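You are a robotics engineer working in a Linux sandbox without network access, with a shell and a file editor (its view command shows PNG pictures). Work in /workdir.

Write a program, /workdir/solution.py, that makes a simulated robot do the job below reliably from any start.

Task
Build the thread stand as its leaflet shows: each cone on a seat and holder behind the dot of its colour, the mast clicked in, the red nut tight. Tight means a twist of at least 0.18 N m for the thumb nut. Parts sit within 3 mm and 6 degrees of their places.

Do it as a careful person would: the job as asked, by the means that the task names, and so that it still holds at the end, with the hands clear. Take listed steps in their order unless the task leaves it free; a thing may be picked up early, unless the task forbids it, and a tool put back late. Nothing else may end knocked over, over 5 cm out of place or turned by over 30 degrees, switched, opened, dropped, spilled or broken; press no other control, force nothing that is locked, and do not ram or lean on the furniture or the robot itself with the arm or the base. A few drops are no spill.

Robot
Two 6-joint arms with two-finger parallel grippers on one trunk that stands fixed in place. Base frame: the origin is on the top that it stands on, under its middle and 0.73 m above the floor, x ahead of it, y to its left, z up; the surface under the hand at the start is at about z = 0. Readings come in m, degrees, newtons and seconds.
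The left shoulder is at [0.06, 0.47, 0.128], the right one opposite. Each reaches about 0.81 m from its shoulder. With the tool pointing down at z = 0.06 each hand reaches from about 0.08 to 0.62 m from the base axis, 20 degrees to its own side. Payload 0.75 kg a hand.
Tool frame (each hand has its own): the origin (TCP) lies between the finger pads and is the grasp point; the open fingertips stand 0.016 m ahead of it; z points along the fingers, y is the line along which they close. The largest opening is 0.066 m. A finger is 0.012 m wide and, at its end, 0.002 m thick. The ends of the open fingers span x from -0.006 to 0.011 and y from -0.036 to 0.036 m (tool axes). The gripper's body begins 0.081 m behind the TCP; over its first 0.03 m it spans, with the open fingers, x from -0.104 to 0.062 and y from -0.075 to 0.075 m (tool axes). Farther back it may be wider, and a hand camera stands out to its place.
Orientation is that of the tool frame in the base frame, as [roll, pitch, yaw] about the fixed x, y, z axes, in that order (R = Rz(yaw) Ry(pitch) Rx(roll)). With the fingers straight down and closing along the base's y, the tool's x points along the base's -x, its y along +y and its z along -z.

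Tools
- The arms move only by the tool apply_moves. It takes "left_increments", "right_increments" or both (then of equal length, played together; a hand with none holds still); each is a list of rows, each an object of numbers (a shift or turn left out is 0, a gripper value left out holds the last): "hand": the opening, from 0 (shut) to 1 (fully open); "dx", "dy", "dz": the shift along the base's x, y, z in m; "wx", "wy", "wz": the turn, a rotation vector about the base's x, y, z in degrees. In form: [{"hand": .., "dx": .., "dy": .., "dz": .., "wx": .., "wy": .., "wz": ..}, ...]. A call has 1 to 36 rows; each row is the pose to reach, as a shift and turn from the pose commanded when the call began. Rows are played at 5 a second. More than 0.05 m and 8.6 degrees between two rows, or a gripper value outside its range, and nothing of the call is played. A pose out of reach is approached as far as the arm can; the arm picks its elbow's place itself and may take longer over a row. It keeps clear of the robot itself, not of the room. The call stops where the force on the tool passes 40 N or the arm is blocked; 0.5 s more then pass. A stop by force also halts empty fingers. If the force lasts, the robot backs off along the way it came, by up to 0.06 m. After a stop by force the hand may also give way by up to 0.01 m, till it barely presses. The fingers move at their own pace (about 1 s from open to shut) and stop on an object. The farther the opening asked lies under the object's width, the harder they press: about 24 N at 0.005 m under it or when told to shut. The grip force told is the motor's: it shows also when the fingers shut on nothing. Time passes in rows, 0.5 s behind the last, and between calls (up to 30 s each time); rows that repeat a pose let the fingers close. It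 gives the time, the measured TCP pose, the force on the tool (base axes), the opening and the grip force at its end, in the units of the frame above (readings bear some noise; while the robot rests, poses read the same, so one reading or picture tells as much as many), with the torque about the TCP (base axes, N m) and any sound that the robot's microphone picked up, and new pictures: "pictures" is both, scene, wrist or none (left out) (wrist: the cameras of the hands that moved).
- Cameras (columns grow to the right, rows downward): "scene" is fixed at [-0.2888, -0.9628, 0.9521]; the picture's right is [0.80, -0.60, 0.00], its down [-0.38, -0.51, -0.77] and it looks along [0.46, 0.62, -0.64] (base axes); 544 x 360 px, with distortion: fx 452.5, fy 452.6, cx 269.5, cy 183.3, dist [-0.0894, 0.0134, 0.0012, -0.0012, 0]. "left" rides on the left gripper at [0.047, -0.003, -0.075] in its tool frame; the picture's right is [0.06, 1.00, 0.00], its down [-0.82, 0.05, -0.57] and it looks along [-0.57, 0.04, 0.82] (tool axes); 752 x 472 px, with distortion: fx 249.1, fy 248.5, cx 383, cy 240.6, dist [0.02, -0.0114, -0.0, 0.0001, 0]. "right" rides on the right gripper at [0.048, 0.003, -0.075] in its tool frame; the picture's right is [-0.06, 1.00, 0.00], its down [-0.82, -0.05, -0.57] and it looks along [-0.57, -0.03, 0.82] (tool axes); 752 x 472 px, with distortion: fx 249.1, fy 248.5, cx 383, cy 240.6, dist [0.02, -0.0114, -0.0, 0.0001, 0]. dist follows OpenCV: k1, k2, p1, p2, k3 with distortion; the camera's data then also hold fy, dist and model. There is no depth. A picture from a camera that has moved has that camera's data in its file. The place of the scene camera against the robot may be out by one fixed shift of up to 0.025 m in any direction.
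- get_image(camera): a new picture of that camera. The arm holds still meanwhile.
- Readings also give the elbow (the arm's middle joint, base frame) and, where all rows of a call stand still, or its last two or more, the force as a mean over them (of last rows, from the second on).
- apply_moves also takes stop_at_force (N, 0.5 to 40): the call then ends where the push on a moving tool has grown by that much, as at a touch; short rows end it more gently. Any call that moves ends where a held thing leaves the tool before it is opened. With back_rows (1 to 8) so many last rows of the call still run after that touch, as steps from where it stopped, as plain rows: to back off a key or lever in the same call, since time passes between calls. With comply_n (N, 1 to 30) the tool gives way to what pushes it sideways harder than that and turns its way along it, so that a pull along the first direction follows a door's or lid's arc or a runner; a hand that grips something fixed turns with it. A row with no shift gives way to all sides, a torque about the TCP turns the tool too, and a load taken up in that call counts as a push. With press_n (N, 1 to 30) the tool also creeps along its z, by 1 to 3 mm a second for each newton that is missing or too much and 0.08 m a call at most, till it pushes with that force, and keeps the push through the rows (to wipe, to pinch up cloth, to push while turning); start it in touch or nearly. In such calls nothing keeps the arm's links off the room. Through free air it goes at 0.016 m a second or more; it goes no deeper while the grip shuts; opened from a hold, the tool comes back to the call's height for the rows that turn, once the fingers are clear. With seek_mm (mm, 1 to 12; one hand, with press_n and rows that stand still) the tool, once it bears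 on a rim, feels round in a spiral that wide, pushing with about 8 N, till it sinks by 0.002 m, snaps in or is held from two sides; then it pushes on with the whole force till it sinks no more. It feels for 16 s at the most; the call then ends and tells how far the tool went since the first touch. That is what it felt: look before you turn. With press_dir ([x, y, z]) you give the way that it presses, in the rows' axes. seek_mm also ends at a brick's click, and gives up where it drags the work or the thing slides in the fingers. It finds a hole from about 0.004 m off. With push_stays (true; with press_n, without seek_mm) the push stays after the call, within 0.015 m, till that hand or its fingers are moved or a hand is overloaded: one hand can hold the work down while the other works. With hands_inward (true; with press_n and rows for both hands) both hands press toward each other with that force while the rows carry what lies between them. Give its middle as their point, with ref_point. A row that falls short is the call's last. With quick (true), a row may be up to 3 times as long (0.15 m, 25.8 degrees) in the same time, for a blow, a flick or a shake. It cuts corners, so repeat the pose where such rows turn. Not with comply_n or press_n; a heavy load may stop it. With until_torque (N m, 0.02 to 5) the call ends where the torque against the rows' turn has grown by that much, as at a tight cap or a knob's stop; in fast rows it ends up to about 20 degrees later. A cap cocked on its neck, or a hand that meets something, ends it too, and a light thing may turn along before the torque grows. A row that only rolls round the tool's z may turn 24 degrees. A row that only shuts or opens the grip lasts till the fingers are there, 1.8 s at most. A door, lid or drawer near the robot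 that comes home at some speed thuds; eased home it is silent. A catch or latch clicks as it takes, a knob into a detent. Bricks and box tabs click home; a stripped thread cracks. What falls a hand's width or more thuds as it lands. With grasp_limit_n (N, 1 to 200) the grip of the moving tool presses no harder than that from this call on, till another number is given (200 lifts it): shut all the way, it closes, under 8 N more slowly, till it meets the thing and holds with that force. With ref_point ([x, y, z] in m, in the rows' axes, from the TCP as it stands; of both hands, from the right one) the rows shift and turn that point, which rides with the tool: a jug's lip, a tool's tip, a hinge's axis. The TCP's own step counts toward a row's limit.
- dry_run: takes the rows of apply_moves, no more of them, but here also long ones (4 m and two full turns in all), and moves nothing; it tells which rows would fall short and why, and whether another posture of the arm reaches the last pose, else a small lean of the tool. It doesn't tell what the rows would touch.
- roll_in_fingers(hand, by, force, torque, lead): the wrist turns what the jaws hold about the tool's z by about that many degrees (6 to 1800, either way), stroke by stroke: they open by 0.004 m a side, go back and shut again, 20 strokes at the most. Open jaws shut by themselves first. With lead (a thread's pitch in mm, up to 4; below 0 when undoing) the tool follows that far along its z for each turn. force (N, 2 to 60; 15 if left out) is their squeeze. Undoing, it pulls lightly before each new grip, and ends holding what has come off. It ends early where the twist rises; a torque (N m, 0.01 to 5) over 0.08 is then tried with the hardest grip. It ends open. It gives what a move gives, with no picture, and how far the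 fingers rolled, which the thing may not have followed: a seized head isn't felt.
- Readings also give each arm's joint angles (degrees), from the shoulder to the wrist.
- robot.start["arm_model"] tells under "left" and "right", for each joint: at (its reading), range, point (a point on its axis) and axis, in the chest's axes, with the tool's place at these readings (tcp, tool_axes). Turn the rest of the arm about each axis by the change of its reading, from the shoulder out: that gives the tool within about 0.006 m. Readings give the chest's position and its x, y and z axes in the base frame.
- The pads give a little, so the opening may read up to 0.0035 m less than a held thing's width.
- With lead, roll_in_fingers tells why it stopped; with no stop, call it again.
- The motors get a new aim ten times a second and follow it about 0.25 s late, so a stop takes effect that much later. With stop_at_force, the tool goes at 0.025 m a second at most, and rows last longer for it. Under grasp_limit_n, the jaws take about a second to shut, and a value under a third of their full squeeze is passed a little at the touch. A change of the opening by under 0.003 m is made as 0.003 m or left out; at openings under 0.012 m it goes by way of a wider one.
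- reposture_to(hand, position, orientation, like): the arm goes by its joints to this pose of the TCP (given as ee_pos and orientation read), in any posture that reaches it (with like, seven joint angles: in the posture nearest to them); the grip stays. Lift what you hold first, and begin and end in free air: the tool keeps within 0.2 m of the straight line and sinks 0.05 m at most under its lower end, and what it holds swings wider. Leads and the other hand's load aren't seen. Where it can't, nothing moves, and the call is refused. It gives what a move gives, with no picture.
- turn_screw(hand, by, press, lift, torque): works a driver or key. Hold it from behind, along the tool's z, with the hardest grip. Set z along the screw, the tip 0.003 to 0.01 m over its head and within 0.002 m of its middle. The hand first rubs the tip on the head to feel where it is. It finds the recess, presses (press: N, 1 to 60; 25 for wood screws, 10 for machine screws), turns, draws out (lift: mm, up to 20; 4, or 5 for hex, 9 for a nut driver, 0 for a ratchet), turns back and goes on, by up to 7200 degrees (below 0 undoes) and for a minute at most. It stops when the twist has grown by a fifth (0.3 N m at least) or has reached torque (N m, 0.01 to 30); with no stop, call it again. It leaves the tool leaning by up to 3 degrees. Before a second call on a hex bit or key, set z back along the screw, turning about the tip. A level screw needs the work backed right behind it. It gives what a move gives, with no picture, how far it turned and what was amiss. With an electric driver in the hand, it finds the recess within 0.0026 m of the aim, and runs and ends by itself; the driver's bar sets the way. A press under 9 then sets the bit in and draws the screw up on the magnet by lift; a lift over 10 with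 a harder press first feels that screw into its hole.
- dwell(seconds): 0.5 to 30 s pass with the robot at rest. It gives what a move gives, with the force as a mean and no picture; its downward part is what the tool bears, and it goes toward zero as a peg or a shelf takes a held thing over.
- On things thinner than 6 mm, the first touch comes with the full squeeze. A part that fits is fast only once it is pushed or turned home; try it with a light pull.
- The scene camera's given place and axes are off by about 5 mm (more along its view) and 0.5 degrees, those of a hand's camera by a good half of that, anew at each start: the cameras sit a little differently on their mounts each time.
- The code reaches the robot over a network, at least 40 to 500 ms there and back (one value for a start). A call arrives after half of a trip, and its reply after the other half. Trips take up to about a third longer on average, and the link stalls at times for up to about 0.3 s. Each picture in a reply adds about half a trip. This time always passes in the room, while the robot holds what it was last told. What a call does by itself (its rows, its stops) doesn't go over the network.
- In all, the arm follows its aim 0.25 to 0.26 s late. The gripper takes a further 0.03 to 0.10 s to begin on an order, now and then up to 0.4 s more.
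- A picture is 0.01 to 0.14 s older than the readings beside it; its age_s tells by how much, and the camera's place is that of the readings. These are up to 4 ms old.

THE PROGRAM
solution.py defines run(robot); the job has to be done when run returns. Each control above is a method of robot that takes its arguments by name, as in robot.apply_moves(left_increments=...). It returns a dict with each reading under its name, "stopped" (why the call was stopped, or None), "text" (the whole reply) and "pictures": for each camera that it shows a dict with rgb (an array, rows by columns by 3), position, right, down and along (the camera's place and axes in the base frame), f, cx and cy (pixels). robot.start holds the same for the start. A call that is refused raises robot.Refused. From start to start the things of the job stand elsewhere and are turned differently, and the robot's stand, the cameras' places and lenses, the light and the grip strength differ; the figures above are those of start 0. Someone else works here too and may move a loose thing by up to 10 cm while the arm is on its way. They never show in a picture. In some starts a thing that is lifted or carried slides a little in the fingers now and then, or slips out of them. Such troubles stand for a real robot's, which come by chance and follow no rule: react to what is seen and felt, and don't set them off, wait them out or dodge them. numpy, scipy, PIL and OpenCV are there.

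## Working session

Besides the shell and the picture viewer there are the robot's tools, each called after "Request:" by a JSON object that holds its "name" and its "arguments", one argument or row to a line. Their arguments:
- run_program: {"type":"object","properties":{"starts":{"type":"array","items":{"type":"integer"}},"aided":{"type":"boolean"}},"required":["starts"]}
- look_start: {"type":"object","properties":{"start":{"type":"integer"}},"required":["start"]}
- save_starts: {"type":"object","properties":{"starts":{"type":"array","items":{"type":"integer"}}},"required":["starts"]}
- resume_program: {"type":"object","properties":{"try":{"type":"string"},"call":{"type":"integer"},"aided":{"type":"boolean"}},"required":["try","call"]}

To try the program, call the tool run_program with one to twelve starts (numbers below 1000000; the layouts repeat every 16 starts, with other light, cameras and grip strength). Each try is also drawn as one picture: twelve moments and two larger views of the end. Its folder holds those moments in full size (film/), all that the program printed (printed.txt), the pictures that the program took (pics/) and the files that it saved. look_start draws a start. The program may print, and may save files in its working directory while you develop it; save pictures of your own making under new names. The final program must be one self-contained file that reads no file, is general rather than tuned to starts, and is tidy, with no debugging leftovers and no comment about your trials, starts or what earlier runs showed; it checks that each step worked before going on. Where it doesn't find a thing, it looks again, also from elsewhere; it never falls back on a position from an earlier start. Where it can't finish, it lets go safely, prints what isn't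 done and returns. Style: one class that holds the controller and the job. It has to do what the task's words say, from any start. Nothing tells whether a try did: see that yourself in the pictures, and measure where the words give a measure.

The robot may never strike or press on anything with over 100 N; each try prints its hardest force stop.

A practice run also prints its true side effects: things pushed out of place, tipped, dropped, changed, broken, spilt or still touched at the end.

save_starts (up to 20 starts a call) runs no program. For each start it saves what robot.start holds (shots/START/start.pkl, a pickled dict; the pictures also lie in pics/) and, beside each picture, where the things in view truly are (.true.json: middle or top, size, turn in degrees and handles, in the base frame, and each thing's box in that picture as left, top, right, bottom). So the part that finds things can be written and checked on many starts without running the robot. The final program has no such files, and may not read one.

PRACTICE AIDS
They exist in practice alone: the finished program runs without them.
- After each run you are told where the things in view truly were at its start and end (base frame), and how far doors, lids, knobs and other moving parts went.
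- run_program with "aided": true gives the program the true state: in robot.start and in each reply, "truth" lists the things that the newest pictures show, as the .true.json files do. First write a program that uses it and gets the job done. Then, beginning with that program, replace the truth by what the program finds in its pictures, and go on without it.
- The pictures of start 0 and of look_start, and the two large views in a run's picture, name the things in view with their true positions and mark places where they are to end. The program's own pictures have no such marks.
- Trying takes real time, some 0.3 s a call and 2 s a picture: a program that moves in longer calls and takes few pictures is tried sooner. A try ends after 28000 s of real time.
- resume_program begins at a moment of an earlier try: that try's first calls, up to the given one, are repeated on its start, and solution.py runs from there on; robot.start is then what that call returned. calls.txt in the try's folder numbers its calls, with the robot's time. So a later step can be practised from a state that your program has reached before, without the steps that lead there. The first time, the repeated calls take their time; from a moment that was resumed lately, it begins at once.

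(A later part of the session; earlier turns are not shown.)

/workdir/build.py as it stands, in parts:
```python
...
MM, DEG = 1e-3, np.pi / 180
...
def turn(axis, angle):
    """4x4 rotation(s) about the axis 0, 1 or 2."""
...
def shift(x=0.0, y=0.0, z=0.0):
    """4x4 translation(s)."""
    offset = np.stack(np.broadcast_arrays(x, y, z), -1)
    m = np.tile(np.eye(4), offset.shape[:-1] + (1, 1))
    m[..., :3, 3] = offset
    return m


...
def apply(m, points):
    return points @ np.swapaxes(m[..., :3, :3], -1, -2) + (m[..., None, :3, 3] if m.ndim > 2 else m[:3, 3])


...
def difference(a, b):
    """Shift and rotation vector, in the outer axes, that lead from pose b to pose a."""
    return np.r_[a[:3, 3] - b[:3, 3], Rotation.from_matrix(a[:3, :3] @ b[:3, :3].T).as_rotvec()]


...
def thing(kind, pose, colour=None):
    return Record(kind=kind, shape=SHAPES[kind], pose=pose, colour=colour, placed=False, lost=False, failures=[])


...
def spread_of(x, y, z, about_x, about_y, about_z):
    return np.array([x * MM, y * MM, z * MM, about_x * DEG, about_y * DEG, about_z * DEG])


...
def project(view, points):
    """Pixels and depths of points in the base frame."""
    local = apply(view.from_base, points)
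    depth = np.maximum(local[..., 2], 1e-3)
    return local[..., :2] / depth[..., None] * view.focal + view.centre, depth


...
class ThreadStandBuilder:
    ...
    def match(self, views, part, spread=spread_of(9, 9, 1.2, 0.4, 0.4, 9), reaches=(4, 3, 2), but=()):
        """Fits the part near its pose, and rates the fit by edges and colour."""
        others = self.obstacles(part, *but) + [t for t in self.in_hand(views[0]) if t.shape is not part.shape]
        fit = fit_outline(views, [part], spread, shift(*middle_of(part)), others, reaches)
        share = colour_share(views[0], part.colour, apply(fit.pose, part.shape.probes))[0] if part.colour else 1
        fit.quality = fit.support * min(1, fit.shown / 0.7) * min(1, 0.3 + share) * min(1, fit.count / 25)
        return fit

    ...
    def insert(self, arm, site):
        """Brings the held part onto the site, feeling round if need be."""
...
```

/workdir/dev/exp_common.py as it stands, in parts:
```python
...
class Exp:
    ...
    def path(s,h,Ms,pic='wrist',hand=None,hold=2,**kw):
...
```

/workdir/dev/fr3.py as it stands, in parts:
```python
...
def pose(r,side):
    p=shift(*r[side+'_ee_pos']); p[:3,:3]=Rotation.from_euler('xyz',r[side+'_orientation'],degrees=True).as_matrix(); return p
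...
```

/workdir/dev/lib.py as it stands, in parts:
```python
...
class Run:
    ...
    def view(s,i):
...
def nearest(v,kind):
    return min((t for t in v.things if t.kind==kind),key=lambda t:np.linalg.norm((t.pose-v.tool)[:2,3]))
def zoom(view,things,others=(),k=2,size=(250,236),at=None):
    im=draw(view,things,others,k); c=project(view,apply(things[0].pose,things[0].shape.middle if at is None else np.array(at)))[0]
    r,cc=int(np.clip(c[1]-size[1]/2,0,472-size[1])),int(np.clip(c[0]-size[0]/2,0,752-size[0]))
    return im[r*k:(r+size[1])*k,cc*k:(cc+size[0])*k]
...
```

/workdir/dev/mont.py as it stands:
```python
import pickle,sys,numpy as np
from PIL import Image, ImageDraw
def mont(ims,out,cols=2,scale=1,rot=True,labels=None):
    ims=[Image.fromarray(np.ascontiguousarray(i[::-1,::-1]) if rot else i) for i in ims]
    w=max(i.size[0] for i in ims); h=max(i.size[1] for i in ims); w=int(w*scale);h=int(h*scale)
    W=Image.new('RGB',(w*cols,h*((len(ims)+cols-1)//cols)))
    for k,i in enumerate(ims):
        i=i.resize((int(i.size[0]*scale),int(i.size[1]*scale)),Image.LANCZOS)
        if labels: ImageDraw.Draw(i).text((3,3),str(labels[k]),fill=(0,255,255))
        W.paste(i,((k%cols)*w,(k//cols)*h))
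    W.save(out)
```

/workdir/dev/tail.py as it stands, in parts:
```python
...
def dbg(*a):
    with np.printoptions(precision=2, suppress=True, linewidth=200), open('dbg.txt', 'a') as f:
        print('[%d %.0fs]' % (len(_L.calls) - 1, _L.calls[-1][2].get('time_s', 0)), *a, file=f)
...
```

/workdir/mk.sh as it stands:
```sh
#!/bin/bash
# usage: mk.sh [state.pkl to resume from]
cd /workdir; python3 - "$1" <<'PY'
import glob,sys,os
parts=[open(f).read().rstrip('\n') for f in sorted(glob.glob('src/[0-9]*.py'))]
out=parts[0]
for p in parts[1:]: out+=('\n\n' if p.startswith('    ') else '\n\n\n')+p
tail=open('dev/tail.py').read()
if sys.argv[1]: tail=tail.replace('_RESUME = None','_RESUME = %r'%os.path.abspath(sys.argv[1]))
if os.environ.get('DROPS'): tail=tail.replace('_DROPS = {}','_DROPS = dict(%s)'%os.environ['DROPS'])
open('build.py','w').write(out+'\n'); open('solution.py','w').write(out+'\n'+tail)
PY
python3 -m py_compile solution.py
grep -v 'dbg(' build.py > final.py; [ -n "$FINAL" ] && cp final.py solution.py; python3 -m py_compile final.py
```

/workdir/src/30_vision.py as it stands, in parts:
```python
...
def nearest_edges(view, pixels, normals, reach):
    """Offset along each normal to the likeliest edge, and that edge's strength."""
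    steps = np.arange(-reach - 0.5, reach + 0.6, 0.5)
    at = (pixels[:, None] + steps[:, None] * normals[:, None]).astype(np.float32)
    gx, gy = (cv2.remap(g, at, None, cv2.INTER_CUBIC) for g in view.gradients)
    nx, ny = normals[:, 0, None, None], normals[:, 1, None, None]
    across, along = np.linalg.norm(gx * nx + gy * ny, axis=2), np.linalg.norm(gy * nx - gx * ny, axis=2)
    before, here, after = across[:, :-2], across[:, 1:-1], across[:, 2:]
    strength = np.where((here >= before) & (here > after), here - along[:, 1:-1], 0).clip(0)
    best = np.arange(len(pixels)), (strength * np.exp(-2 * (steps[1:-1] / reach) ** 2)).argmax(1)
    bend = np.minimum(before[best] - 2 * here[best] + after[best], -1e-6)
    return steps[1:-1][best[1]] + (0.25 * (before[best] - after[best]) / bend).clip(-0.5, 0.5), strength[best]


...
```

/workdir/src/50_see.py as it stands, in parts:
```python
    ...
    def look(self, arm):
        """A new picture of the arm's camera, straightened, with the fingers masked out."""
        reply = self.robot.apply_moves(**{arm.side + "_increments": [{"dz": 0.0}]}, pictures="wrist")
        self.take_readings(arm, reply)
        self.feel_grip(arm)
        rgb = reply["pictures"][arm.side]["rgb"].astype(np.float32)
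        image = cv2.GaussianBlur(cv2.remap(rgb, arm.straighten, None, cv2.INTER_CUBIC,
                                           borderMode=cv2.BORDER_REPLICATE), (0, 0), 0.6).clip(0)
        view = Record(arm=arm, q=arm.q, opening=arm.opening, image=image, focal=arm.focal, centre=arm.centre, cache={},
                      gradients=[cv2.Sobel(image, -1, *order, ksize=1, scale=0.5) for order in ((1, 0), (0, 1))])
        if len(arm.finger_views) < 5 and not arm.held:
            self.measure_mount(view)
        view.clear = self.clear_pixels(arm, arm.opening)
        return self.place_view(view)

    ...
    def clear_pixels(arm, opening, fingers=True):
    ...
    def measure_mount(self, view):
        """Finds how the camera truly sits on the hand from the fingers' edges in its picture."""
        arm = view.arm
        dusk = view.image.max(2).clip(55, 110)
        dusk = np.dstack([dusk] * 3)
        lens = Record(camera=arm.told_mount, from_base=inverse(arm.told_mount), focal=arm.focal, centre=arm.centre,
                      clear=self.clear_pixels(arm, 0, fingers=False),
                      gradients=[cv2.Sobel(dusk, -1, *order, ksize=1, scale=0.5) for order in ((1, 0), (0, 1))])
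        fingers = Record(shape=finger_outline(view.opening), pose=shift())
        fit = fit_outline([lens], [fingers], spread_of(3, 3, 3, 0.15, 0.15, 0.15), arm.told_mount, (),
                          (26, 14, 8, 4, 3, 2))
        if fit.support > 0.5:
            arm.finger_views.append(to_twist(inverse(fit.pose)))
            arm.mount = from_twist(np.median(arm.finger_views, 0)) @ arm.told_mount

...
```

```bash
cd /workdir && cat > /tmp/m.py <<'E'
import sys; sys.path.insert(0,'/workdir/dev')
from mont import mont
from PIL import Image
import numpy as np
d=sys.argv[1]; ids=sys.argv[2].split(','); box=[int(x) for x in sys.argv[3].split(',')] if len(sys.argv)>3 else None
import glob
ims=[np.array(Image.open(glob.glob(f'/workdir/runs/{d}/pics/{i}_*.png')[0]).convert('RGB')) for i in ids]
if box: ims=[i[box[1]:box[3],box[0]:box[2]] for i in ims]
mont(ims,'/tmp/m.png',cols=int(sys.argv[5]) if len(sys.argv)>5 else 3,scale=float(sys.argv[4]) if len(sys.argv)>4 else .6,labels=ids)
E
python3 /tmp/m.py 033_start206 369,371,373,377,380,382,392,394,402,404,407,409 256,120,520,330 1.6 3
```

```text
(no output)
```

View /tmp/m.png

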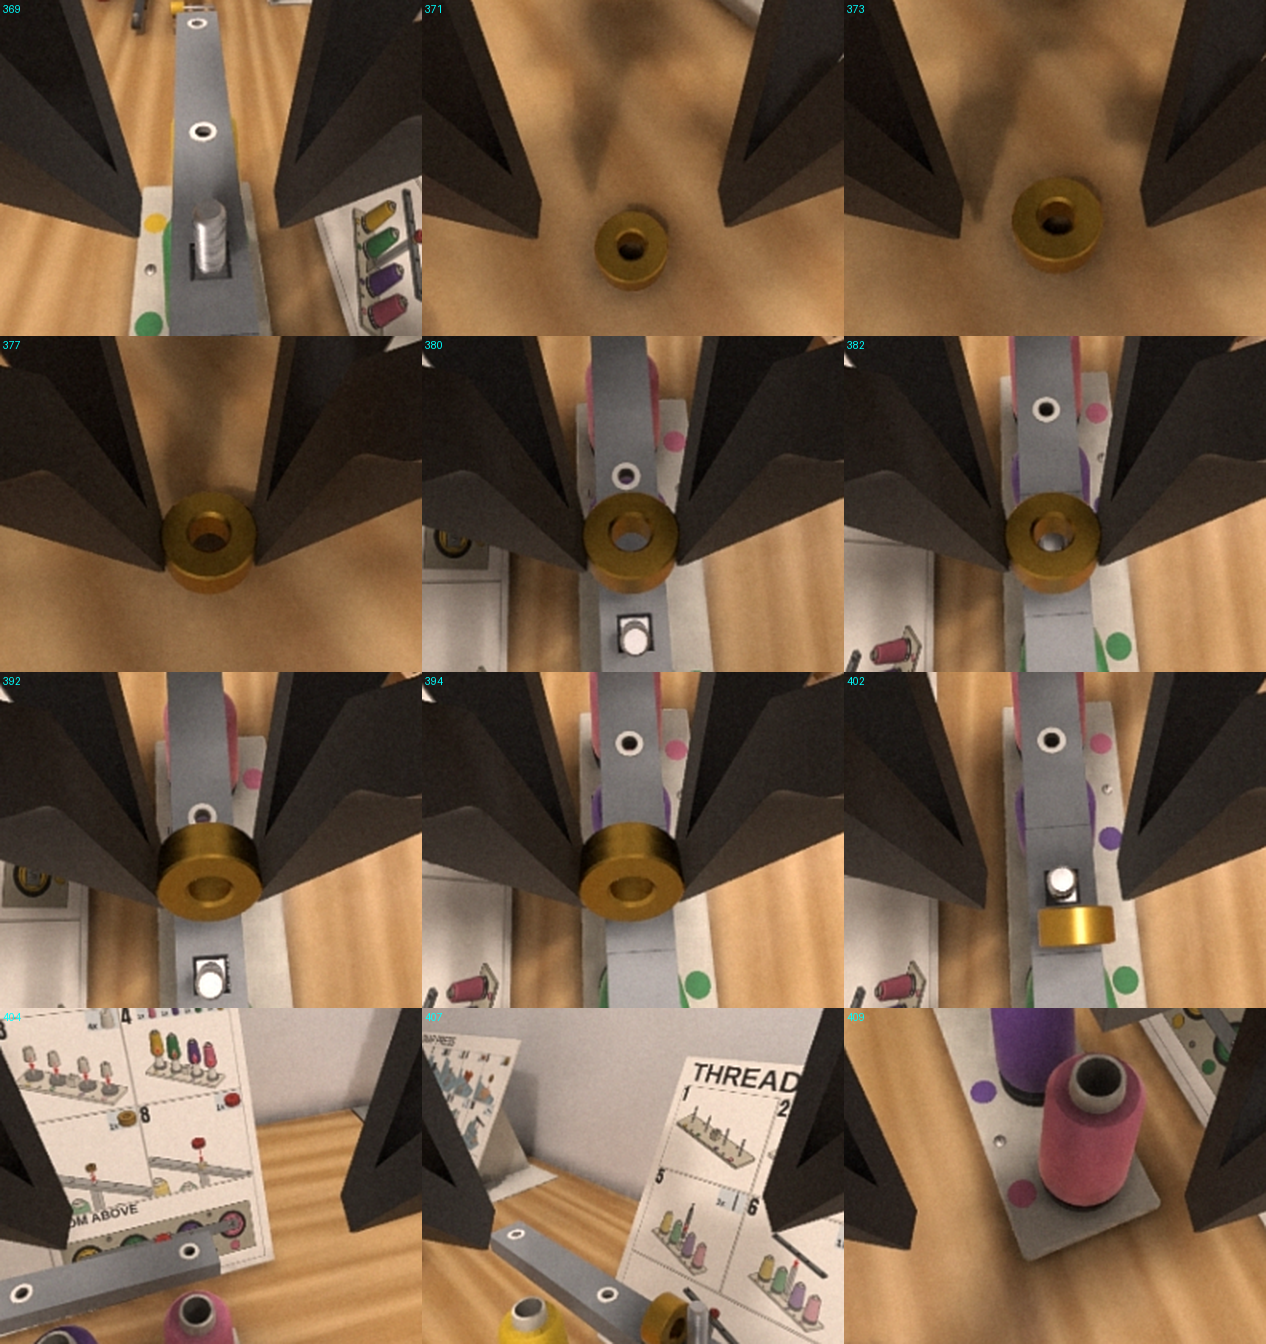

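```bash
cd /workdir && ls runs/033_start201/pics | grep png | tail -24 | tr '\n' ' '; ./mk.sh; md5sum solution.py
```

```text
273_right.png 282_right.png 284_right.png 286_right.png 292_right.png 294_right.png 301_right.png 303_right.png 305_right.png 308_right.png 310_right.png 312_right.png 316_left.png 318_left.png 320_left.png 323_left.png 326_right.png 328_right.png 331_right.png 333_right.png 337_left.png 339_left.png 341_left.png 344_left.png c421309619e33999dc5d509d08b20c8e  solution.py
```

Request:
{"name": "run_program", "arguments": {
  "starts": [201,206]
}}

```text
start 201: the program ran to its end; ended at 841 s after 435 calls; force stops 0; side effects: none; picture: runs/034_start201/film.png
truly, at the start (base frame, m): cone seat middle [0.321, 0.101, 0.006], turned -95.0 degrees; cone holder middle [0.203, 0.124, 0.021], turned -85.0 degrees; overlock thread cone middle [0.399, -0.495, 0.054], turned -91.0 degrees; cone seat middle [0.396, 0.234, 0.006], turned -93.0 degrees; cone holder middle [0.174, -0.037, 0.021], turned -122.0 degrees; overlock thread cone middle [0.604, -0.392, 0.054], turned -104.0 degrees; cone seat middle [0.415, 0.091, 0.006], turned -87.0 degrees; cone holder middle [0.212, 0.036, 0.021], turned -106.0 degrees; overlock thread cone middle [0.366, -0.393, 0.054], turned -68.0 degrees; cone seat middle [0.516, 0.207, 0.006], turned 90.0 degrees; cone holder middle [0.21, -0.126, 0.021], turned -85.0 degrees; overlock thread cone middle [0.472, -0.412, 0.054], turned -98.0 degrees; thread guide bar middle [0.308, -0.132, 0.006], turned -90.0 degrees; brass collar middle [0.154, -0.165, 0.005], turned 144.0 degrees; square mast middle [0.241, -0.374, 0.111], turned -97.0 degrees; thumb nut middle [0.227, -0.187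, 0.008], turned -83.0 degrees
truly, at the end (base frame, m): cone seat middle [0.411, -0.181, 0.018], turned -110.0 degrees; cone holder middle [0.41, 0.004, 0.044], turned -70.0 degrees; overlock thread cone middle [0.41, 0.004, 0.077], turned -46.0 degrees; cone seat middle [0.41, 0.004, 0.018], turned -92.0 degrees; overlock thread cone middle [0.409, -0.078, 0.077], turned -74.0 degrees; cone seat middle [0.41, -0.263, 0.018], turned -43.0 degrees; overlock thread cone middle [0.41, -0.181, 0.077], turned -38.0 degrees; cone seat middle [0.41, -0.077, 0.018], turned 86.0 degrees; cone holder middle [0.411, -0.264, 0.044], turned -116.0 degrees; overlock thread cone middle [0.411, -0.265, 0.077], turned -83.0 degrees; thread guide bar middle [0.41, -0.13, 0.183], turned -90.0 degrees; brass collar middle [0.409, -0.13, 0.194], turned 154.0 degrees; square mast middle [0.41, -0.13, 0.113], turned -89.0 degrees; thumb nut middle [0.41, -0.13, 0.207], turned -105.0 degrees; mast block middle [0.241, -0.374, 0.02], turned -97.0 degrees; press ram middle [0.405, 0.399, 0.054], turned -90.0 degrees
Starting the step anew: the mast is not where it was.
The thread stand is built.
real 509 cpu 40

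start 206: the program ran to its end; ended at 813 s after 422 calls; force stops 0; side effects: none; picture: runs/034_start206/film.png
truly, at the start (base frame, m): cone seat middle [0.254, 0.147, 0.006], turned -88.0 degrees; overlock thread cone middle [0.294, -0.485, 0.054], turned -70.0 degrees; cone seat middle [0.306, 0.23, 0.006], turned -94.0 degrees; cone holder middle [0.085, 0.013, 0.021], turned -116.0 degrees; overlock thread cone middle [0.424, -0.494, 0.054], turned -86.0 degrees; cone seat middle [0.332, 0.113, 0.006], turned -74.0 degrees; cone holder middle [0.201, 0.05, 0.021], turned -80.0 degrees; overlock thread cone middle [0.307, -0.394, 0.054], turned -89.0 degrees; cone seat middle [0.505, 0.147, 0.006], turned -73.0 degrees; cone holder middle [0.208, -0.089, 0.021], turned -87.0 degrees; overlock thread cone middle [0.385, -0.403, 0.054], turned -85.0 degrees; thread guide bar middle [0.267, -0.144, 0.006], turned -90.0 degrees; brass collar middle [0.416, -0.103, 0.005], turned -19.0 degrees; square mast middle [0.175, -0.352, 0.111], turned -62.0 degrees; thread stand leaflet middle [0.551, -0.156, 0.133], turned -89.0 degrees; pivot pin middle [0.355, 0.349, 0.03], turned -90.0 degrees
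truly, at the end (base frame, m): cone seat middle [0.361, -0.078, 0.018], turned -119.0 degrees; cone holder middle [0.36, 0.004, 0.044], turned -87.0 degrees; overlock thread cone middle [0.359, 0.003, 0.077], turned -24.0 degrees; cone seat middle [0.361, 0.004, 0.018], turned -94.0 degrees; overlock thread cone middle [0.36, -0.078, 0.077], turned -12.0 degrees; cone seat middle [0.36, -0.264, 0.018], turned -117.0 degrees; overlock thread cone middle [0.359, -0.181, 0.077], turned -74.0 degrees; cone seat middle [0.361, -0.182, 0.018], turned -119.0 degrees; cone holder middle [0.36, -0.264, 0.044], turned -117.0 degrees; overlock thread cone middle [0.361, -0.265, 0.077], turned -56.0 degrees; thread guide bar middle [0.36, -0.13, 0.183], turned -90.0 degrees; brass collar middle [0.36, -0.13, 0.194], turned -109.0 degrees; square mast middle [0.36, -0.13, 0.113], turned 0.0 degrees; press ram middle [0.355, 0.399, 0.054], turned -90.0 degrees; pivot pin middle [0.355, 0.349, 0.03], turned -90.0 degrees; press lever middle [0.275, 0.41, 0.015], turned -90.0 degrees
The thread stand is built.
real 497 cpu 48
```

```bash
cd /workdir && grep -n -A22 "PLAN mast" runs/034_start201/dbg.txt | head -60; grep -n -A26 "PLAN collar" runs/034_start206/dbg.txt | head -40; python3 /tmp/m.py 033_start201 301,303,305,308,310,312 0,0,752,472 0.85 2
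```

```text
225:[297 515s] PLAN mast [ 240.92 -371.66] right 0 0.09 mast
226-[299 519s] locate mast 0.45 [-1.18 -0.6  -0.    0.09 -0.02 -6.35]
227-[299 519s] again 0.49 [  0.15  -0.7  -10.88]
228-[301 522s] locate mast 0.5 [-0.17 -0.1  -0.01  0.08 -0.03  1.65]
229-[301 522s] again 0.57 [  1.61  -0.41 -11.18]
230-[301 522s] SETBACK the mast is not where it was
231:[301 522s] PLAN mast [ 241.3  -372.68] right 0 0.09 mast
232-[303 524s] locate mast 0.59 [ 0.33  0.01 -0.02  0.01 -0.02 -0.85]
233-[303 524s] again 0.47 [  0.47   0.09 -10.45]
234-[305 527s] locate mast 0.67 [ 0.05 -0.03 -0.02 -0.03 -0.02  0.4 ]
235-[307 531s] at grasp [-0.49 -0.26  0.8   0.18  0.07  0.2 ]
236-[308 532s] width 15.2
237-[310 535s] in hand 0.66 106 [ 0.05 -0.4   0.15  0.01  0.15 -0.08]
238-[310 535s] foot [0.  1.  4.3] [28.52 32.16  7.42] 0.7260816
239-[312 542s] in hand 0.87 106 [ 0.12 -0.01 -0.09  0.06  0.06  0.16]
240-[312 542s] foot [-0.1  1.   3.3  4.5  5.8] [46.12 22.26 25.6  17.04  6.23] 1.3982334
241-[312 542s] plate [-0.25  0.27 -0.54]
242-[312 542s] align [-0.11  2.18 -0.82  0.2  -0.12  0.65]
243-[313 543s] mouth [ 0.14 -0.52 -0.66  0.03 -0.09 -0.05]
244-[314 544s] lowered [-0.04 -0.05  1.04  0.04 -0.19 -0.07] 16
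245-[315 546s] lowered [ 0.01  0.21  0.64 -0.05 -0.1   0.28] 0
246-[316 549s] press 15 [ 414.48 -125.7    12.97] False
247-[317 551s] press 22 [ 417.8  -123.1    11.84] True
248-[320 556s] plate [-0.27  0.46 -0.75]
249-[320 556s] placed 0.7 [-0.44 -0.27  2.13 -0.02 -0.04  0.77]
250-[320 556s] PLAN bar [ 309.73 -131.47] right 0 3.93 bar
251-[322 562s] locate bar 0.98 [-0.27 -0.89  0.02 -0.04  0.01 -0.01]
252-[324 565s] locate bar 0.98 [ 0.17  0.1   0.04  0.09 -0.03 -0.02]
253-[326 567s] at grasp [-0.82  0.24 -0.36  0.04  0.03  0.1 ]
130:[195 344s] PLAN collar [ 414.86 -107.1 ] right 0 4.58 table
131-[197 354s] locate collar 0.93 [-0.38  0.04  2.15  0.08  0.11  0.01]
132-[199 356s] locate collar 0.8 [-1.65 -0.11 -2.94  0.02 -0.14 -0.07]
133-[200 357s] at grasp [ 0.02 -0.31  1.39 -0.    0.27  0.08]
134-[201 359s] width 20.8
135-[203 361s] in hand 0.75 16 [-0.32  0.27  0.44 -0.02  0.27  0.  ]
136-[205 369s] in hand 0.69 16 [-0.18  0.03  0.07  0.02  0.11 -0.  ]
137-[205 369s] align [ 2.71 -0.18  3.    0.4  -0.08 -0.05]
138-[207 371s] in hand 0.62 16 [-0.   -0.05  0.    0.04  0.13 -0.  ]
139-[207 371s] align [-0.16  0.43 -0.57  0.18  0.03 -0.04]
140-[209 373s] mouth [ 0.37  0.06 -0.55  0.03  0.28 -0.15]
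141-[210 374s] lowered [-0.17  0.16 -0.66  0.02 -0.13 -0.12] 0
142-[213 377s] placed 0.8 [-0.12  0.3  -1.28 -0.01  0.    0.  ]
143-[213 377s] PLAN cone [ 290.47 -488.  ] right 10 0.1 cone
144-[215 384s] locate cone 0.95 [-0.27 -2.31  0.75  0.12  0.29  0.09]
145-[217 386s] locate cone 0.95 [-0.09 -0.15 -0.01  0.01 -0.01 -0.02]
146-[219 389s] at grasp [ 0.59  0.05 -0.28  0.07  0.25 -0.07]
147-[220 391s] width 44.5
148-[222 393s] in hand 0.88 110 [-0.59 -0.23  0.53 -0.01 -0.14  0.  ]
149-[224 402s] in hand 0.85 110 [ 0.03 -0.03  0.   -0.05  0.02  0.02]
150-[224 402s] plate [-0.79 -0.35 -0.44]
151-[224 402s] align [-0.25 -0.62  0.65  0.02  0.37  0.02]
152-[227 405s] mouth [ 1.42  1.23  3.57  0.58 -0.1  -0.33]
153-[228 407s] lowered [-0.72 -0.76  2.41  0.16 -0.29  0.17] 46
154-[229 409s] lowered [-1.19 -0.22  1.82 -0.05 -0.1   0.24] 0
155-[232 413s] plate [-1.07  0.02 -0.26]
156-[232 413s] placed 0.88 [-0.68 -1.3   0.79  0.41 -0.14 -0.1 ]
--
230:[324 566s] PLAN collar [199.1  -53.38] right 0 4.08 collar
231-[326 572s] locate collar 0.83 [ 0.17  0.37 -1.1  -0.11 -0.04  0.  ]
232-[328 574s] locate collar 0.77 [-0.13  0.22  0.26 -0.09  0.02 -0.01]
233-[329 575s] at grasp [ 0.02  0.2   1.56 -0.01  0.31 -0.38]
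234-[330 577s] width 21.0
235-[332 579s] in hand 0.67 15 [ 0.06 -0.05  0.15  0.02  0.12  0.  ]
236-[334 584s] mast 0.89 99 [-0.59 -0.31  1.92  0.23 -0.08 -0.  ]
237-[336 586s] in hand 0.67 15 [-0.08  0.1   0.18 -0.01  0.15  0.  ]
238-[336 586s] align [ 0.46  0.29 -0.7   0.07  0.3  -0.  ]
239-[337 588s] mouth [-0.07 -0.13  0.31 -0.08 -0.3   0.13]
240-[338 589s] lowered [ 0.3   0.02  4.39  0.8  -0.2  -0.04] 14
241-[339 591s] lowered [ 0.93  1.08 -0.36  0.08  0.38  0.06] 9
```

View /tmp/m.png

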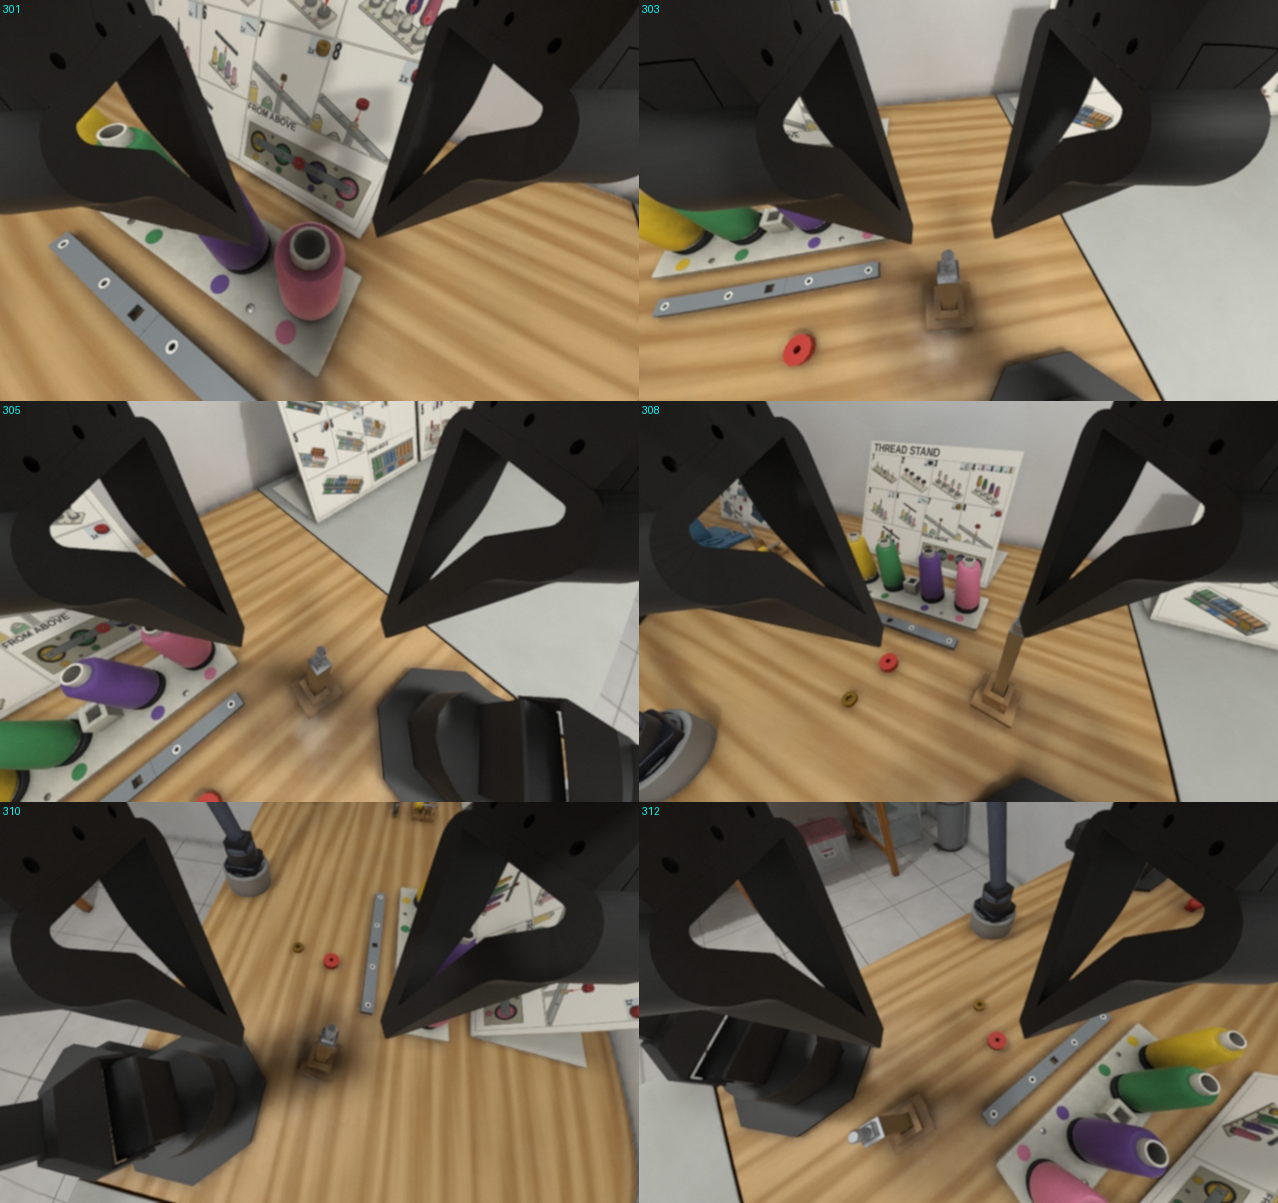

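```bash
cd /workdir && grep -h "locate mast" runs/03[0-4]*/dbg.txt runs/02[5-9]*/dbg.txt | awk '{print $5}' | sort -n | tr '\n' ' '; echo; dev/x <<'E'
r=Run('034_start201'); ims=[]
for i in (299,301,303,305):
    v=r.view(i); m=nearest(v,'mast'); bl=nearest(v,'block')
    ims.append(zoom(v,[m,bl],k=5,size=(120,130),at=(0,0,.1)))
    ims.append(zoom(v,[thing('collar',m.pose@shift(1,0,0))][:0]+[m],k=5,size=(120,130),at=(0,0,.1))*0+cv2.resize(v.image.clip(0,255).astype(np.uint8),None,fx=5,fy=5,interpolation=cv2.INTER_CUBIC)[int(np.clip(project(v,apply(m.pose,np.array([0,0,.1])))[0][1]-65,0,342))*5:,int(project(v,apply(m.pose,np.array([0,0,.1])))[0][0]-60)*5:][:650,:600])
mont(ims,'/tmp/m.png',cols=4,scale=.6)
E
```

```text
0.44 0.45 0.45 0.5 0.59 0.59 0.6 0.61 0.64 0.65 0.66 0.66 0.66 0.67 0.68 0.69 0.69 0.69 0.7 0.7 0.7 0.71 0.71 0.72 0.72 0.73 0.74 0.74 0.74 0.74 0.75 0.75 0.75 0.75 0.76 0.76 0.76 0.77 0.78 0.79 0.79 0.79 0.79 0.8 0.8 0.8 0.8 0.81 0.82 0.82 0.83 0.86 
```

View /tmp/m.png

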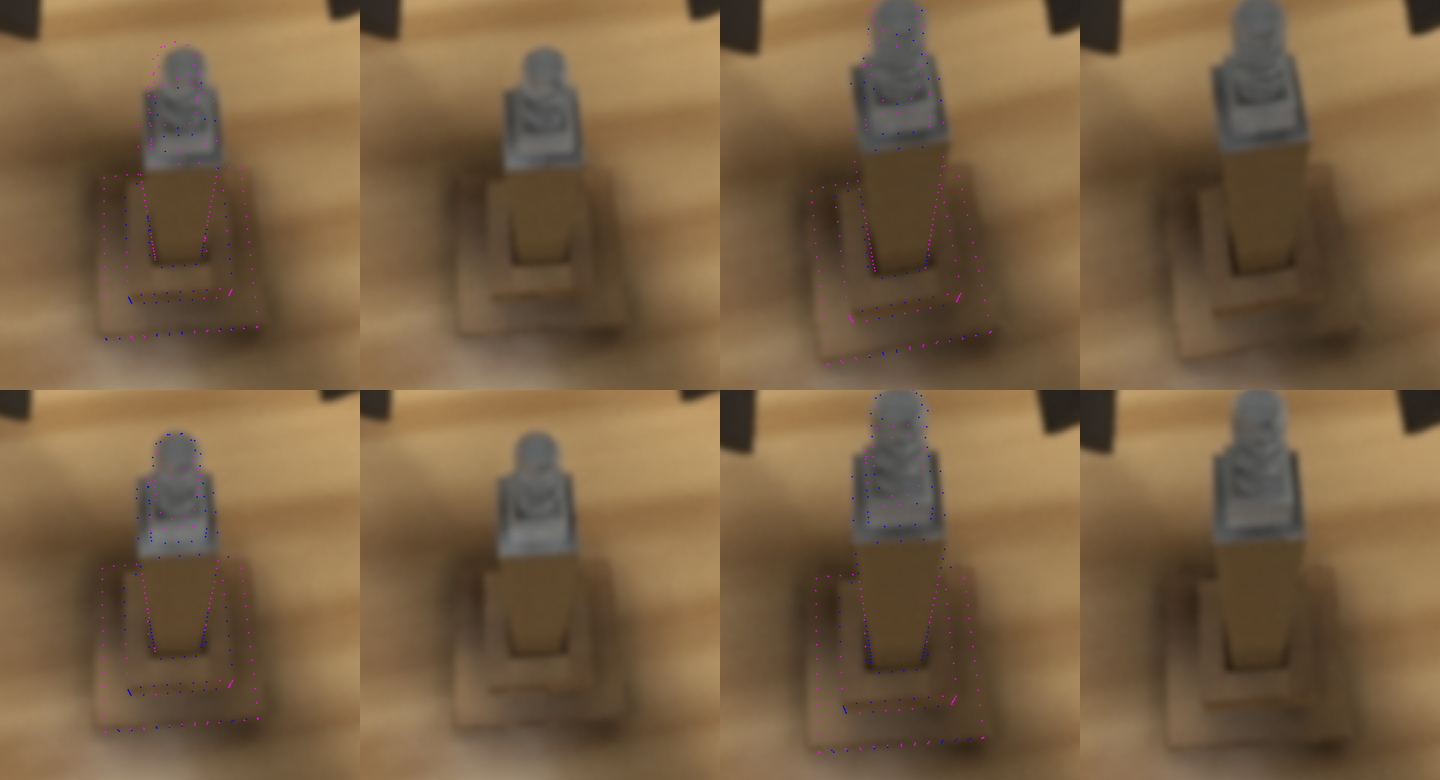

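```bash
cd /workdir && cat runs/033_start206/pics/382_right.json; echo; ls runs | grep -E "^0(2[0-9]|3[0-9])" | while read d; do [ -f runs/$d/log.pkl ] && echo -n "$d "; done; echo; dev/x <<'E'
import re
rows=[]
for d in sorted(glob.glob('/workdir/runs/03[1-4]*/dbg.txt')+glob.glob('/workdir/runs/025*/dbg.txt')):
    name=d.split('/')[-2]
    if not os.path.exists(d.replace('dbg.txt','log.pkl')): continue
    ids=[int(m) for m in re.findall(r'\[(\d+) \d+s\] locate mast',open(d).read())]
    if not ids: continue
    r=Run(name+'/' if False else name) if len(glob.glob(f'/workdir/runs/{name}*'))==1 else None
    if r is None: continue
    out=[]
    for i in ids[:2]:
        v=r.view(i); b=r.b; m=nearest(v,'mast'); sp=spread_of(8,8,.2,.1,.1,6)
        wide=b.match([v],m,sp,(14,9,6,4,3,2)); nar=b.match([v],m,sp,(5,4,3,2)); 
        p=m.pose; false=[]
        for a in np.arange(6)*np.pi/3:
            m.pose=shift(.035*np.cos(a),.035*np.sin(a))@p; false.append(b.match([v],m,sp,(14,9,6,4,3,2)).quality)
        m.pose=p
        g=np.hypot(*[np.linalg.norm(x,axis=2) for x in v.gradients])
        out.append('%.2f %.2f (%.1f) false %.2f | grad med %.1f p99.5 %.0f'%(wide.quality,nar.quality,difference(wide.pose,nar.pose)[5]/DEG,max(false),np.median(g),np.percentile(g,99.5)))
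    print(name,*out,sep='   ')
E
```

```text
{"position": [0.3615, -0.121, 0.3384], "right": [0.9974, -0.0562, -0.0462], "down": [-0.0458, -0.9785, 0.2013], "along": [-0.0565, -0.1986, -0.9785], "f": 249.1, "cx": 383.0, "cy": 240.6, "fy": 248.5, "dist": [0.02, -0.0114, -0.0, 0.0001, 0], "model": "radial", "age_s": 0.036}
020_start10 020_start5 020_start6 020_start7 020_start8 020_start9 021_start11 021_start12 022_start13 022_start14 022_start15 022_start32 022_start34 022_start35 023_start43 023_start44 023_start49 023_start52 024_start53 024_start54 024_start55 024_start56 025_start100 025_start101 025_start96 025_start97 025_start98 025_start99 031_start2030 031_start2035 031_start2047 031_start2051 031_start2061 031_start2065 031_start2096 031_start99 032_start101 032_start102 032_start103 032_start104 032_start105 032_start106 032_start107 032_start108 032_start111 032_start99 034_start201 034_start206 
025_start100   0.79 0.79 (-0.0) false 0.36 | grad med 3.3 p99.5 71   0.70 0.69 (0.0) false 0.39 | grad med 3.2 p99.5 67
025_start101   0.60 0.33 (0.4) false 0.30 | grad med 2.5 p99.5 74   0.71 0.73 (-0.0) false 0.23 | grad med 2.5 p99.5 68
025_start96   0.64 0.65 (0.2) false 0.36 | grad med 2.2 p99.5 79   0.66 0.66 (0.0) false 0.38 | grad med 2.2 p99.5 80
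025_start97   0.72 0.52 (-1.4) false 0.27 | grad med 2.2 p99.5 75   0.76 0.75 (-0.0) false 0.25 | grad med 2.2 p99.5 73
025_start98   0.44 0.66 (-5.6) false 0.24 | grad med 1.8 p99.5 60   0.75 0.75 (0.0) false 0.26 | grad med 1.8 p99.5 58
031_start2030   0.59 0.40 (-3.7) false 0.30 | grad med 3.1 p99.5 89   0.73 0.71 (0.1) false 0.32 | grad med 3.1 p99.5 93
031_start2035   0.82 0.83 (0.0) false 0.27 | grad med 1.6 p99.5 115   0.80 0.80 (-0.0) false 0.37 | grad med 1.5 p99.5 108
031_start2047   0.76 0.78 (0.2) false 0.33 | grad med 3.1 p99.5 101   0.79 0.79 (0.1) false 0.27 | grad med 3.1 p99.5 103
031_start2051   0.75 0.75 (-0.1) false 0.30 | grad med 1.5 p99.5 78   0.81 0.81 (-0.0) false 0.29 | grad med 1.6 p99.5 83
031_start2061   0.66 0.29 (8.3) false 0.26 | grad med 1.4 p99.5 64   0.80 0.80 (-0.0) false 0.25 | grad med 1.4 p99.5 62
031_start2065   0.74 0.64 (8.7) false 0.23 | grad med 1.5 p99.5 66   0.70 0.70 (-0.0) false 0.30 | grad med 1.4 p99.5 55
031_start2096   0.69 0.52 (0.1) false 0.32 | grad med 2.3 p99.5 78   0.76 0.76 (0.0) false 0.24 | grad med 2.2 p99.5 75
031_start99   0.71 0.70 (0.5) false 0.26 | grad med 2.7 p99.5 116   0.79 0.79 (-0.0) false 0.23 | grad med 2.7 p99.5 114
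032_start101   0.61 0.26 (-0.7) false 0.27 | grad med 2.4 p99.5 67   0.69 0.70 (0.0) false 0.27 | grad med 2.5 p99.5 71
032_start102   0.77 0.79 (-0.0) false 0.29 | grad med 2.0 p99.5 76   0.86 0.85 (0.1) false 0.41 | grad med 2.0 p99.5 70
032_start103   0.74 0.74 (0.1) false 0.29 | grad med 1.3 p99.5 96   0.80 0.79 (0.0) false 0.32 | grad med 1.3 p99.5 97
032_start104   0.68 0.36 (-1.3) false 0.31 | grad med 2.6 p99.5 85   0.74 0.72 (0.1) false 0.22 | grad med 2.5 p99.5 79
032_start105   0.45 0.45 (-7.2) false 0.16 | grad med 1.4 p99.5 59   0.69 0.69 (-0.1) false 0.23 | grad med 1.4 p99.5 62
032_start106   0.80 0.82 (-0.0) false 0.21 | grad med 1.9 p99.5 94   0.82 0.82 (-0.0) false 0.36 | grad med 1.9 p99.5 105
032_start107   0.75 0.74 (-0.0) false 0.29 | grad med 2.4 p99.5 81   0.66 0.66 (0.0) false 0.24 | grad med 2.3 p99.5 75
032_start108   0.75 0.74 (-0.0) false 0.28 | grad med 3.5 p99.5 79   0.79 0.77 (-0.0) false 0.27 | grad med 3.5 p99.5 81
032_start111   0.74 0.73 (0.0) false 0.28 | grad med 2.2 p99.5 75   0.78 0.78 (0.0) false 0.29 | grad med 2.3 p99.5 79
032_start99   0.72 0.69 (0.3) false 0.28 | grad med 2.7 p99.5 116   0.83 0.83 (-0.4) false 0.31 | grad med 2.7 p99.5 116
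034_start201   0.45 0.46 (0.0) false 0.20 | grad med 1.2 p99.5 63   0.50 0.46 (3.5) false 0.23 | grad med 1.2 p99.5 61
034_start206   0.65 0.37 (-2.5) false 0.39 | grad med 2.7 p99.5 86   0.70 0.70 (-0.1) false 0.25 | grad med 2.8 p99.5 88
```

```bash
cd /workdir && cat > /tmp/sub.py <<'E'
def sub(path, old, new):
    s=open('/workdir/src/'+path).read()
    assert s.count(old)==1,(path,old,s.count(old))
    open('/workdir/src/'+path,'w').write(s.replace(old,new))
E
cp -r src dev/src_033; python3 - <<'E'
import sys; sys.path.insert(0,'/tmp')
from sub import sub
sub('30_vision.py','''    return steps[1:-1][best[1]] + (0.25 * (before[best] - after[best]) / bend).clip(-0.5, 0.5), strength[best]
''','''    offsets = steps[1:-1][best[1]] + (0.25 * (before[best] - after[best]) / bend).clip(-0.5, 0.5)
    return offsets, strength[best] * view.contrast
''')
sub('50_see.py','''                      gradients=[cv2.Sobel(image, -1, *order, ksize=1, scale=0.5) for order in ((1, 0), (0, 1))])
        if len''','''                      gradients=[cv2.Sobel(image, -1, *order, ksize=1, scale=0.5) for order in ((1, 0), (0, 1))])
        grain = np.median(np.linalg.norm(np.dstack(view.gradients)[::4, ::4], axis=2))
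        view.contrast = np.clip(2.2 / grain, 1, 1.8)  # in a soft, smooth picture fainter edges count
        if len''')
sub('50_see.py','''                      clear=self.clear_pixels(arm, 0, fingers=False),
''','''                      clear=self.clear_pixels(arm, 0, fingers=False), contrast=1,
''')
E
./mk.sh; dev/x <<'E'
import re
for d in sorted(glob.glob('/workdir/runs/03[1-4]*/dbg.txt')+glob.glob('/workdir/runs/025*/dbg.txt')):
    name=d.split('/')[-2]
    if not os.path.exists(d.replace('dbg.txt','log.pkl')): continue
    ids=[int(m) for m in re.findall(r'\[(\d+) \d+s\] locate mast',open(d).read())]
    if not ids: continue
    r=Run(name) if len(glob.glob(f'/workdir/runs/{name}*'))==1 else None
    if r is None: continue
    out=[]
    for i in ids[:2]:
        v=r.view(i); b=r.b; m=nearest(v,'mast'); sp=spread_of(8,8,.2,.1,.1,6); p=m.pose
        def best(p):
            fits=[]
            for y in (0,-7,7):
                m.pose=p@turn(2,y*DEG); fits.append(b.match([v],m,sp,(14,9,6,4,3,2)))
            f=max(fits,key=lambda f:f.quality); m.pose=f.pose; g=b.match([v],m,sp,(4,3,2)); m.pose=p
            return fits+[g]
        F=best(p); false=[]
        for a in np.arange(4)*np.pi/2:
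            false.append(max(f.quality for f in best(shift(.035*np.cos(a),.035*np.sin(a))@p)))
        out.append(' '.join('%.2f(%+.0f)'%(f.quality,difference(f.pose,p)[5]/DEG) for f in F)+' false %.2f c %.1f'%(max(false),v.contrast))
    print(name[4:],*out,sep='   ')
E
```

```text
start100   0.79(+0) 0.80(+0) 0.81(+1) 0.79(+0) false 0.35 c 1.0   0.70(+1) 0.69(+0) 0.69(+2) 0.71(+1) false 0.42 c 1.0
start101   0.60(+0) 0.60(-11) 0.56(+0) 0.59(-0) false 0.31 c 1.0   0.71(-0) 0.73(-1) 0.72(+0) 0.73(+0) false 0.28 c 1.0
start96   0.64(-1) 0.64(-1) 0.64(-1) 0.66(-1) false 0.29 c 1.0   0.66(-0) 0.66(-1) 0.64(+0) 0.68(-0) false 0.29 c 1.0
start97   0.72(+1) 0.69(+0) 0.70(+1) 0.72(+0) false 0.29 c 1.0   0.76(-0) 0.75(-0) 0.75(-0) 0.76(-0) false 0.35 c 1.0
start98   0.44(-3) 0.45(-5) 0.50(-2) 0.63(-3) false 0.34 c 1.2   0.75(-0) 0.76(-1) 0.76(+0) 0.75(-0) false 0.36 c 1.2
start2030   0.59(-0) 0.62(-2) 0.58(+0) 0.58(-1) false 0.29 c 1.0   0.73(+0) 0.73(-0) 0.73(+1) 0.71(+0) false 0.29 c 1.0
start2035   0.81(-1) 0.81(-1) 0.83(-0) 0.83(-1) false 0.39 c 1.4   0.80(+1) 0.80(+1) 0.81(+2) 0.79(+2) false 0.31 c 1.4
start2047   0.76(+0) 0.76(-0) 0.78(+1) 0.77(-0) false 0.33 c 1.0   0.79(-1) 0.81(-1) 0.80(-0) 0.79(-0) false 0.32 c 1.0
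start2051   0.77(-0) 0.77(-1) 0.77(-0) 0.77(-0) false 0.39 c 1.4   0.83(-1) 0.84(-1) 0.81(-0) 0.81(-0) false 0.35 c 1.4
start2061   0.71(+1) 0.70(+1) 0.72(+1) 0.72(+1) false 0.29 c 1.5   0.80(+0) 0.78(-0) 0.80(+1) 0.82(+1) false 0.31 c 1.6
start2065   0.79(+2) 0.75(+2) 0.82(+2) 0.80(+1) false 0.26 c 1.4   0.73(+0) 0.71(+0) 0.73(+2) 0.74(+0) false 0.30 c 1.6
start2096   0.69(-0) 0.71(-1) 0.68(+0) 0.69(+0) false 0.39 c 1.0   0.76(+1) 0.76(+1) 0.76(+1) 0.78(+1) false 0.34 c 1.0
start99   0.71(-1) 0.71(-1) 0.71(-0) 0.70(-1) false 0.33 c 1.0   0.79(-0) 0.81(-1) 0.79(+0) 0.80(+1) false 0.29 c 1.0
start101   0.61(-0) 0.61(-0) 0.60(+0) 0.61(-0) false 0.30 c 1.0   0.69(+1) 0.70(+0) 0.69(+1) 0.70(+1) false 0.29 c 1.0
start102   0.79(+2) 0.78(+2) 0.78(+3) 0.81(+2) false 0.30 c 1.1   0.84(-1) 0.86(-1) 0.86(-0) 0.85(-1) false 0.27 c 1.1
start103   0.80(-2) 0.81(-2) 0.79(-1) 0.81(-2) false 0.33 c 1.7   0.79(+1) 0.80(+1) 0.80(+2) 0.78(+2) false 0.35 c 1.7
start104   0.68(+2) 0.71(+1) 0.69(+2) 0.69(+2) false 0.25 c 1.0   0.74(-0) 0.74(-1) 0.73(+0) 0.73(-0) false 0.23 c 1.0
start105   0.49(-5) 0.48(-6) 0.50(-5) 0.52(-5) false 0.25 c 1.6   0.73(+3) 0.61(-7) 0.73(+4) 0.75(+3) false 0.24 c 1.6
start106   0.83(-0) 0.83(-0) 0.84(+0) 0.87(+0) false 0.27 c 1.2   0.82(+0) 0.82(+0) 0.82(+0) 0.82(+0) false 0.28 c 1.1
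start107   0.75(+1) 0.74(+1) 0.74(+1) 0.74(+1) false 0.35 c 1.0   0.66(-1) 0.66(-1) 0.68(-0) 0.65(-1) false 0.29 c 1.0
start108   0.75(-2) 0.74(-2) 0.75(-1) 0.76(-1) false 0.28 c 1.0   0.79(+0) 0.76(-0) 0.79(+1) 0.79(+1) false 0.31 c 1.0
start111   0.74(-2) 0.74(-2) 0.72(-1) 0.73(-2) false 0.25 c 1.0   0.78(-1) 0.79(-1) 0.77(-0) 0.78(-1) false 0.30 c 1.0
start99   0.72(-1) 0.68(-2) 0.72(-0) 0.70(-1) false 0.42 c 1.0   0.83(-1) 0.82(-1) 0.83(+0) 0.84(+1) false 0.30 c 1.0
start201   0.50(-8) 0.45(-9) 0.50(-6) 0.51(-8) false 0.27 c 1.8   0.63(+5) 0.63(+4) 0.66(+6) 0.70(+6) false 0.28 c 1.8
start206   0.65(+2) 0.67(+2) 0.65(+3) 0.66(+2) false 0.39 c 1.0   0.70(-1) 0.70(-2) 0.70(-0) 0.70(-1) false 0.29 c 1.0
```

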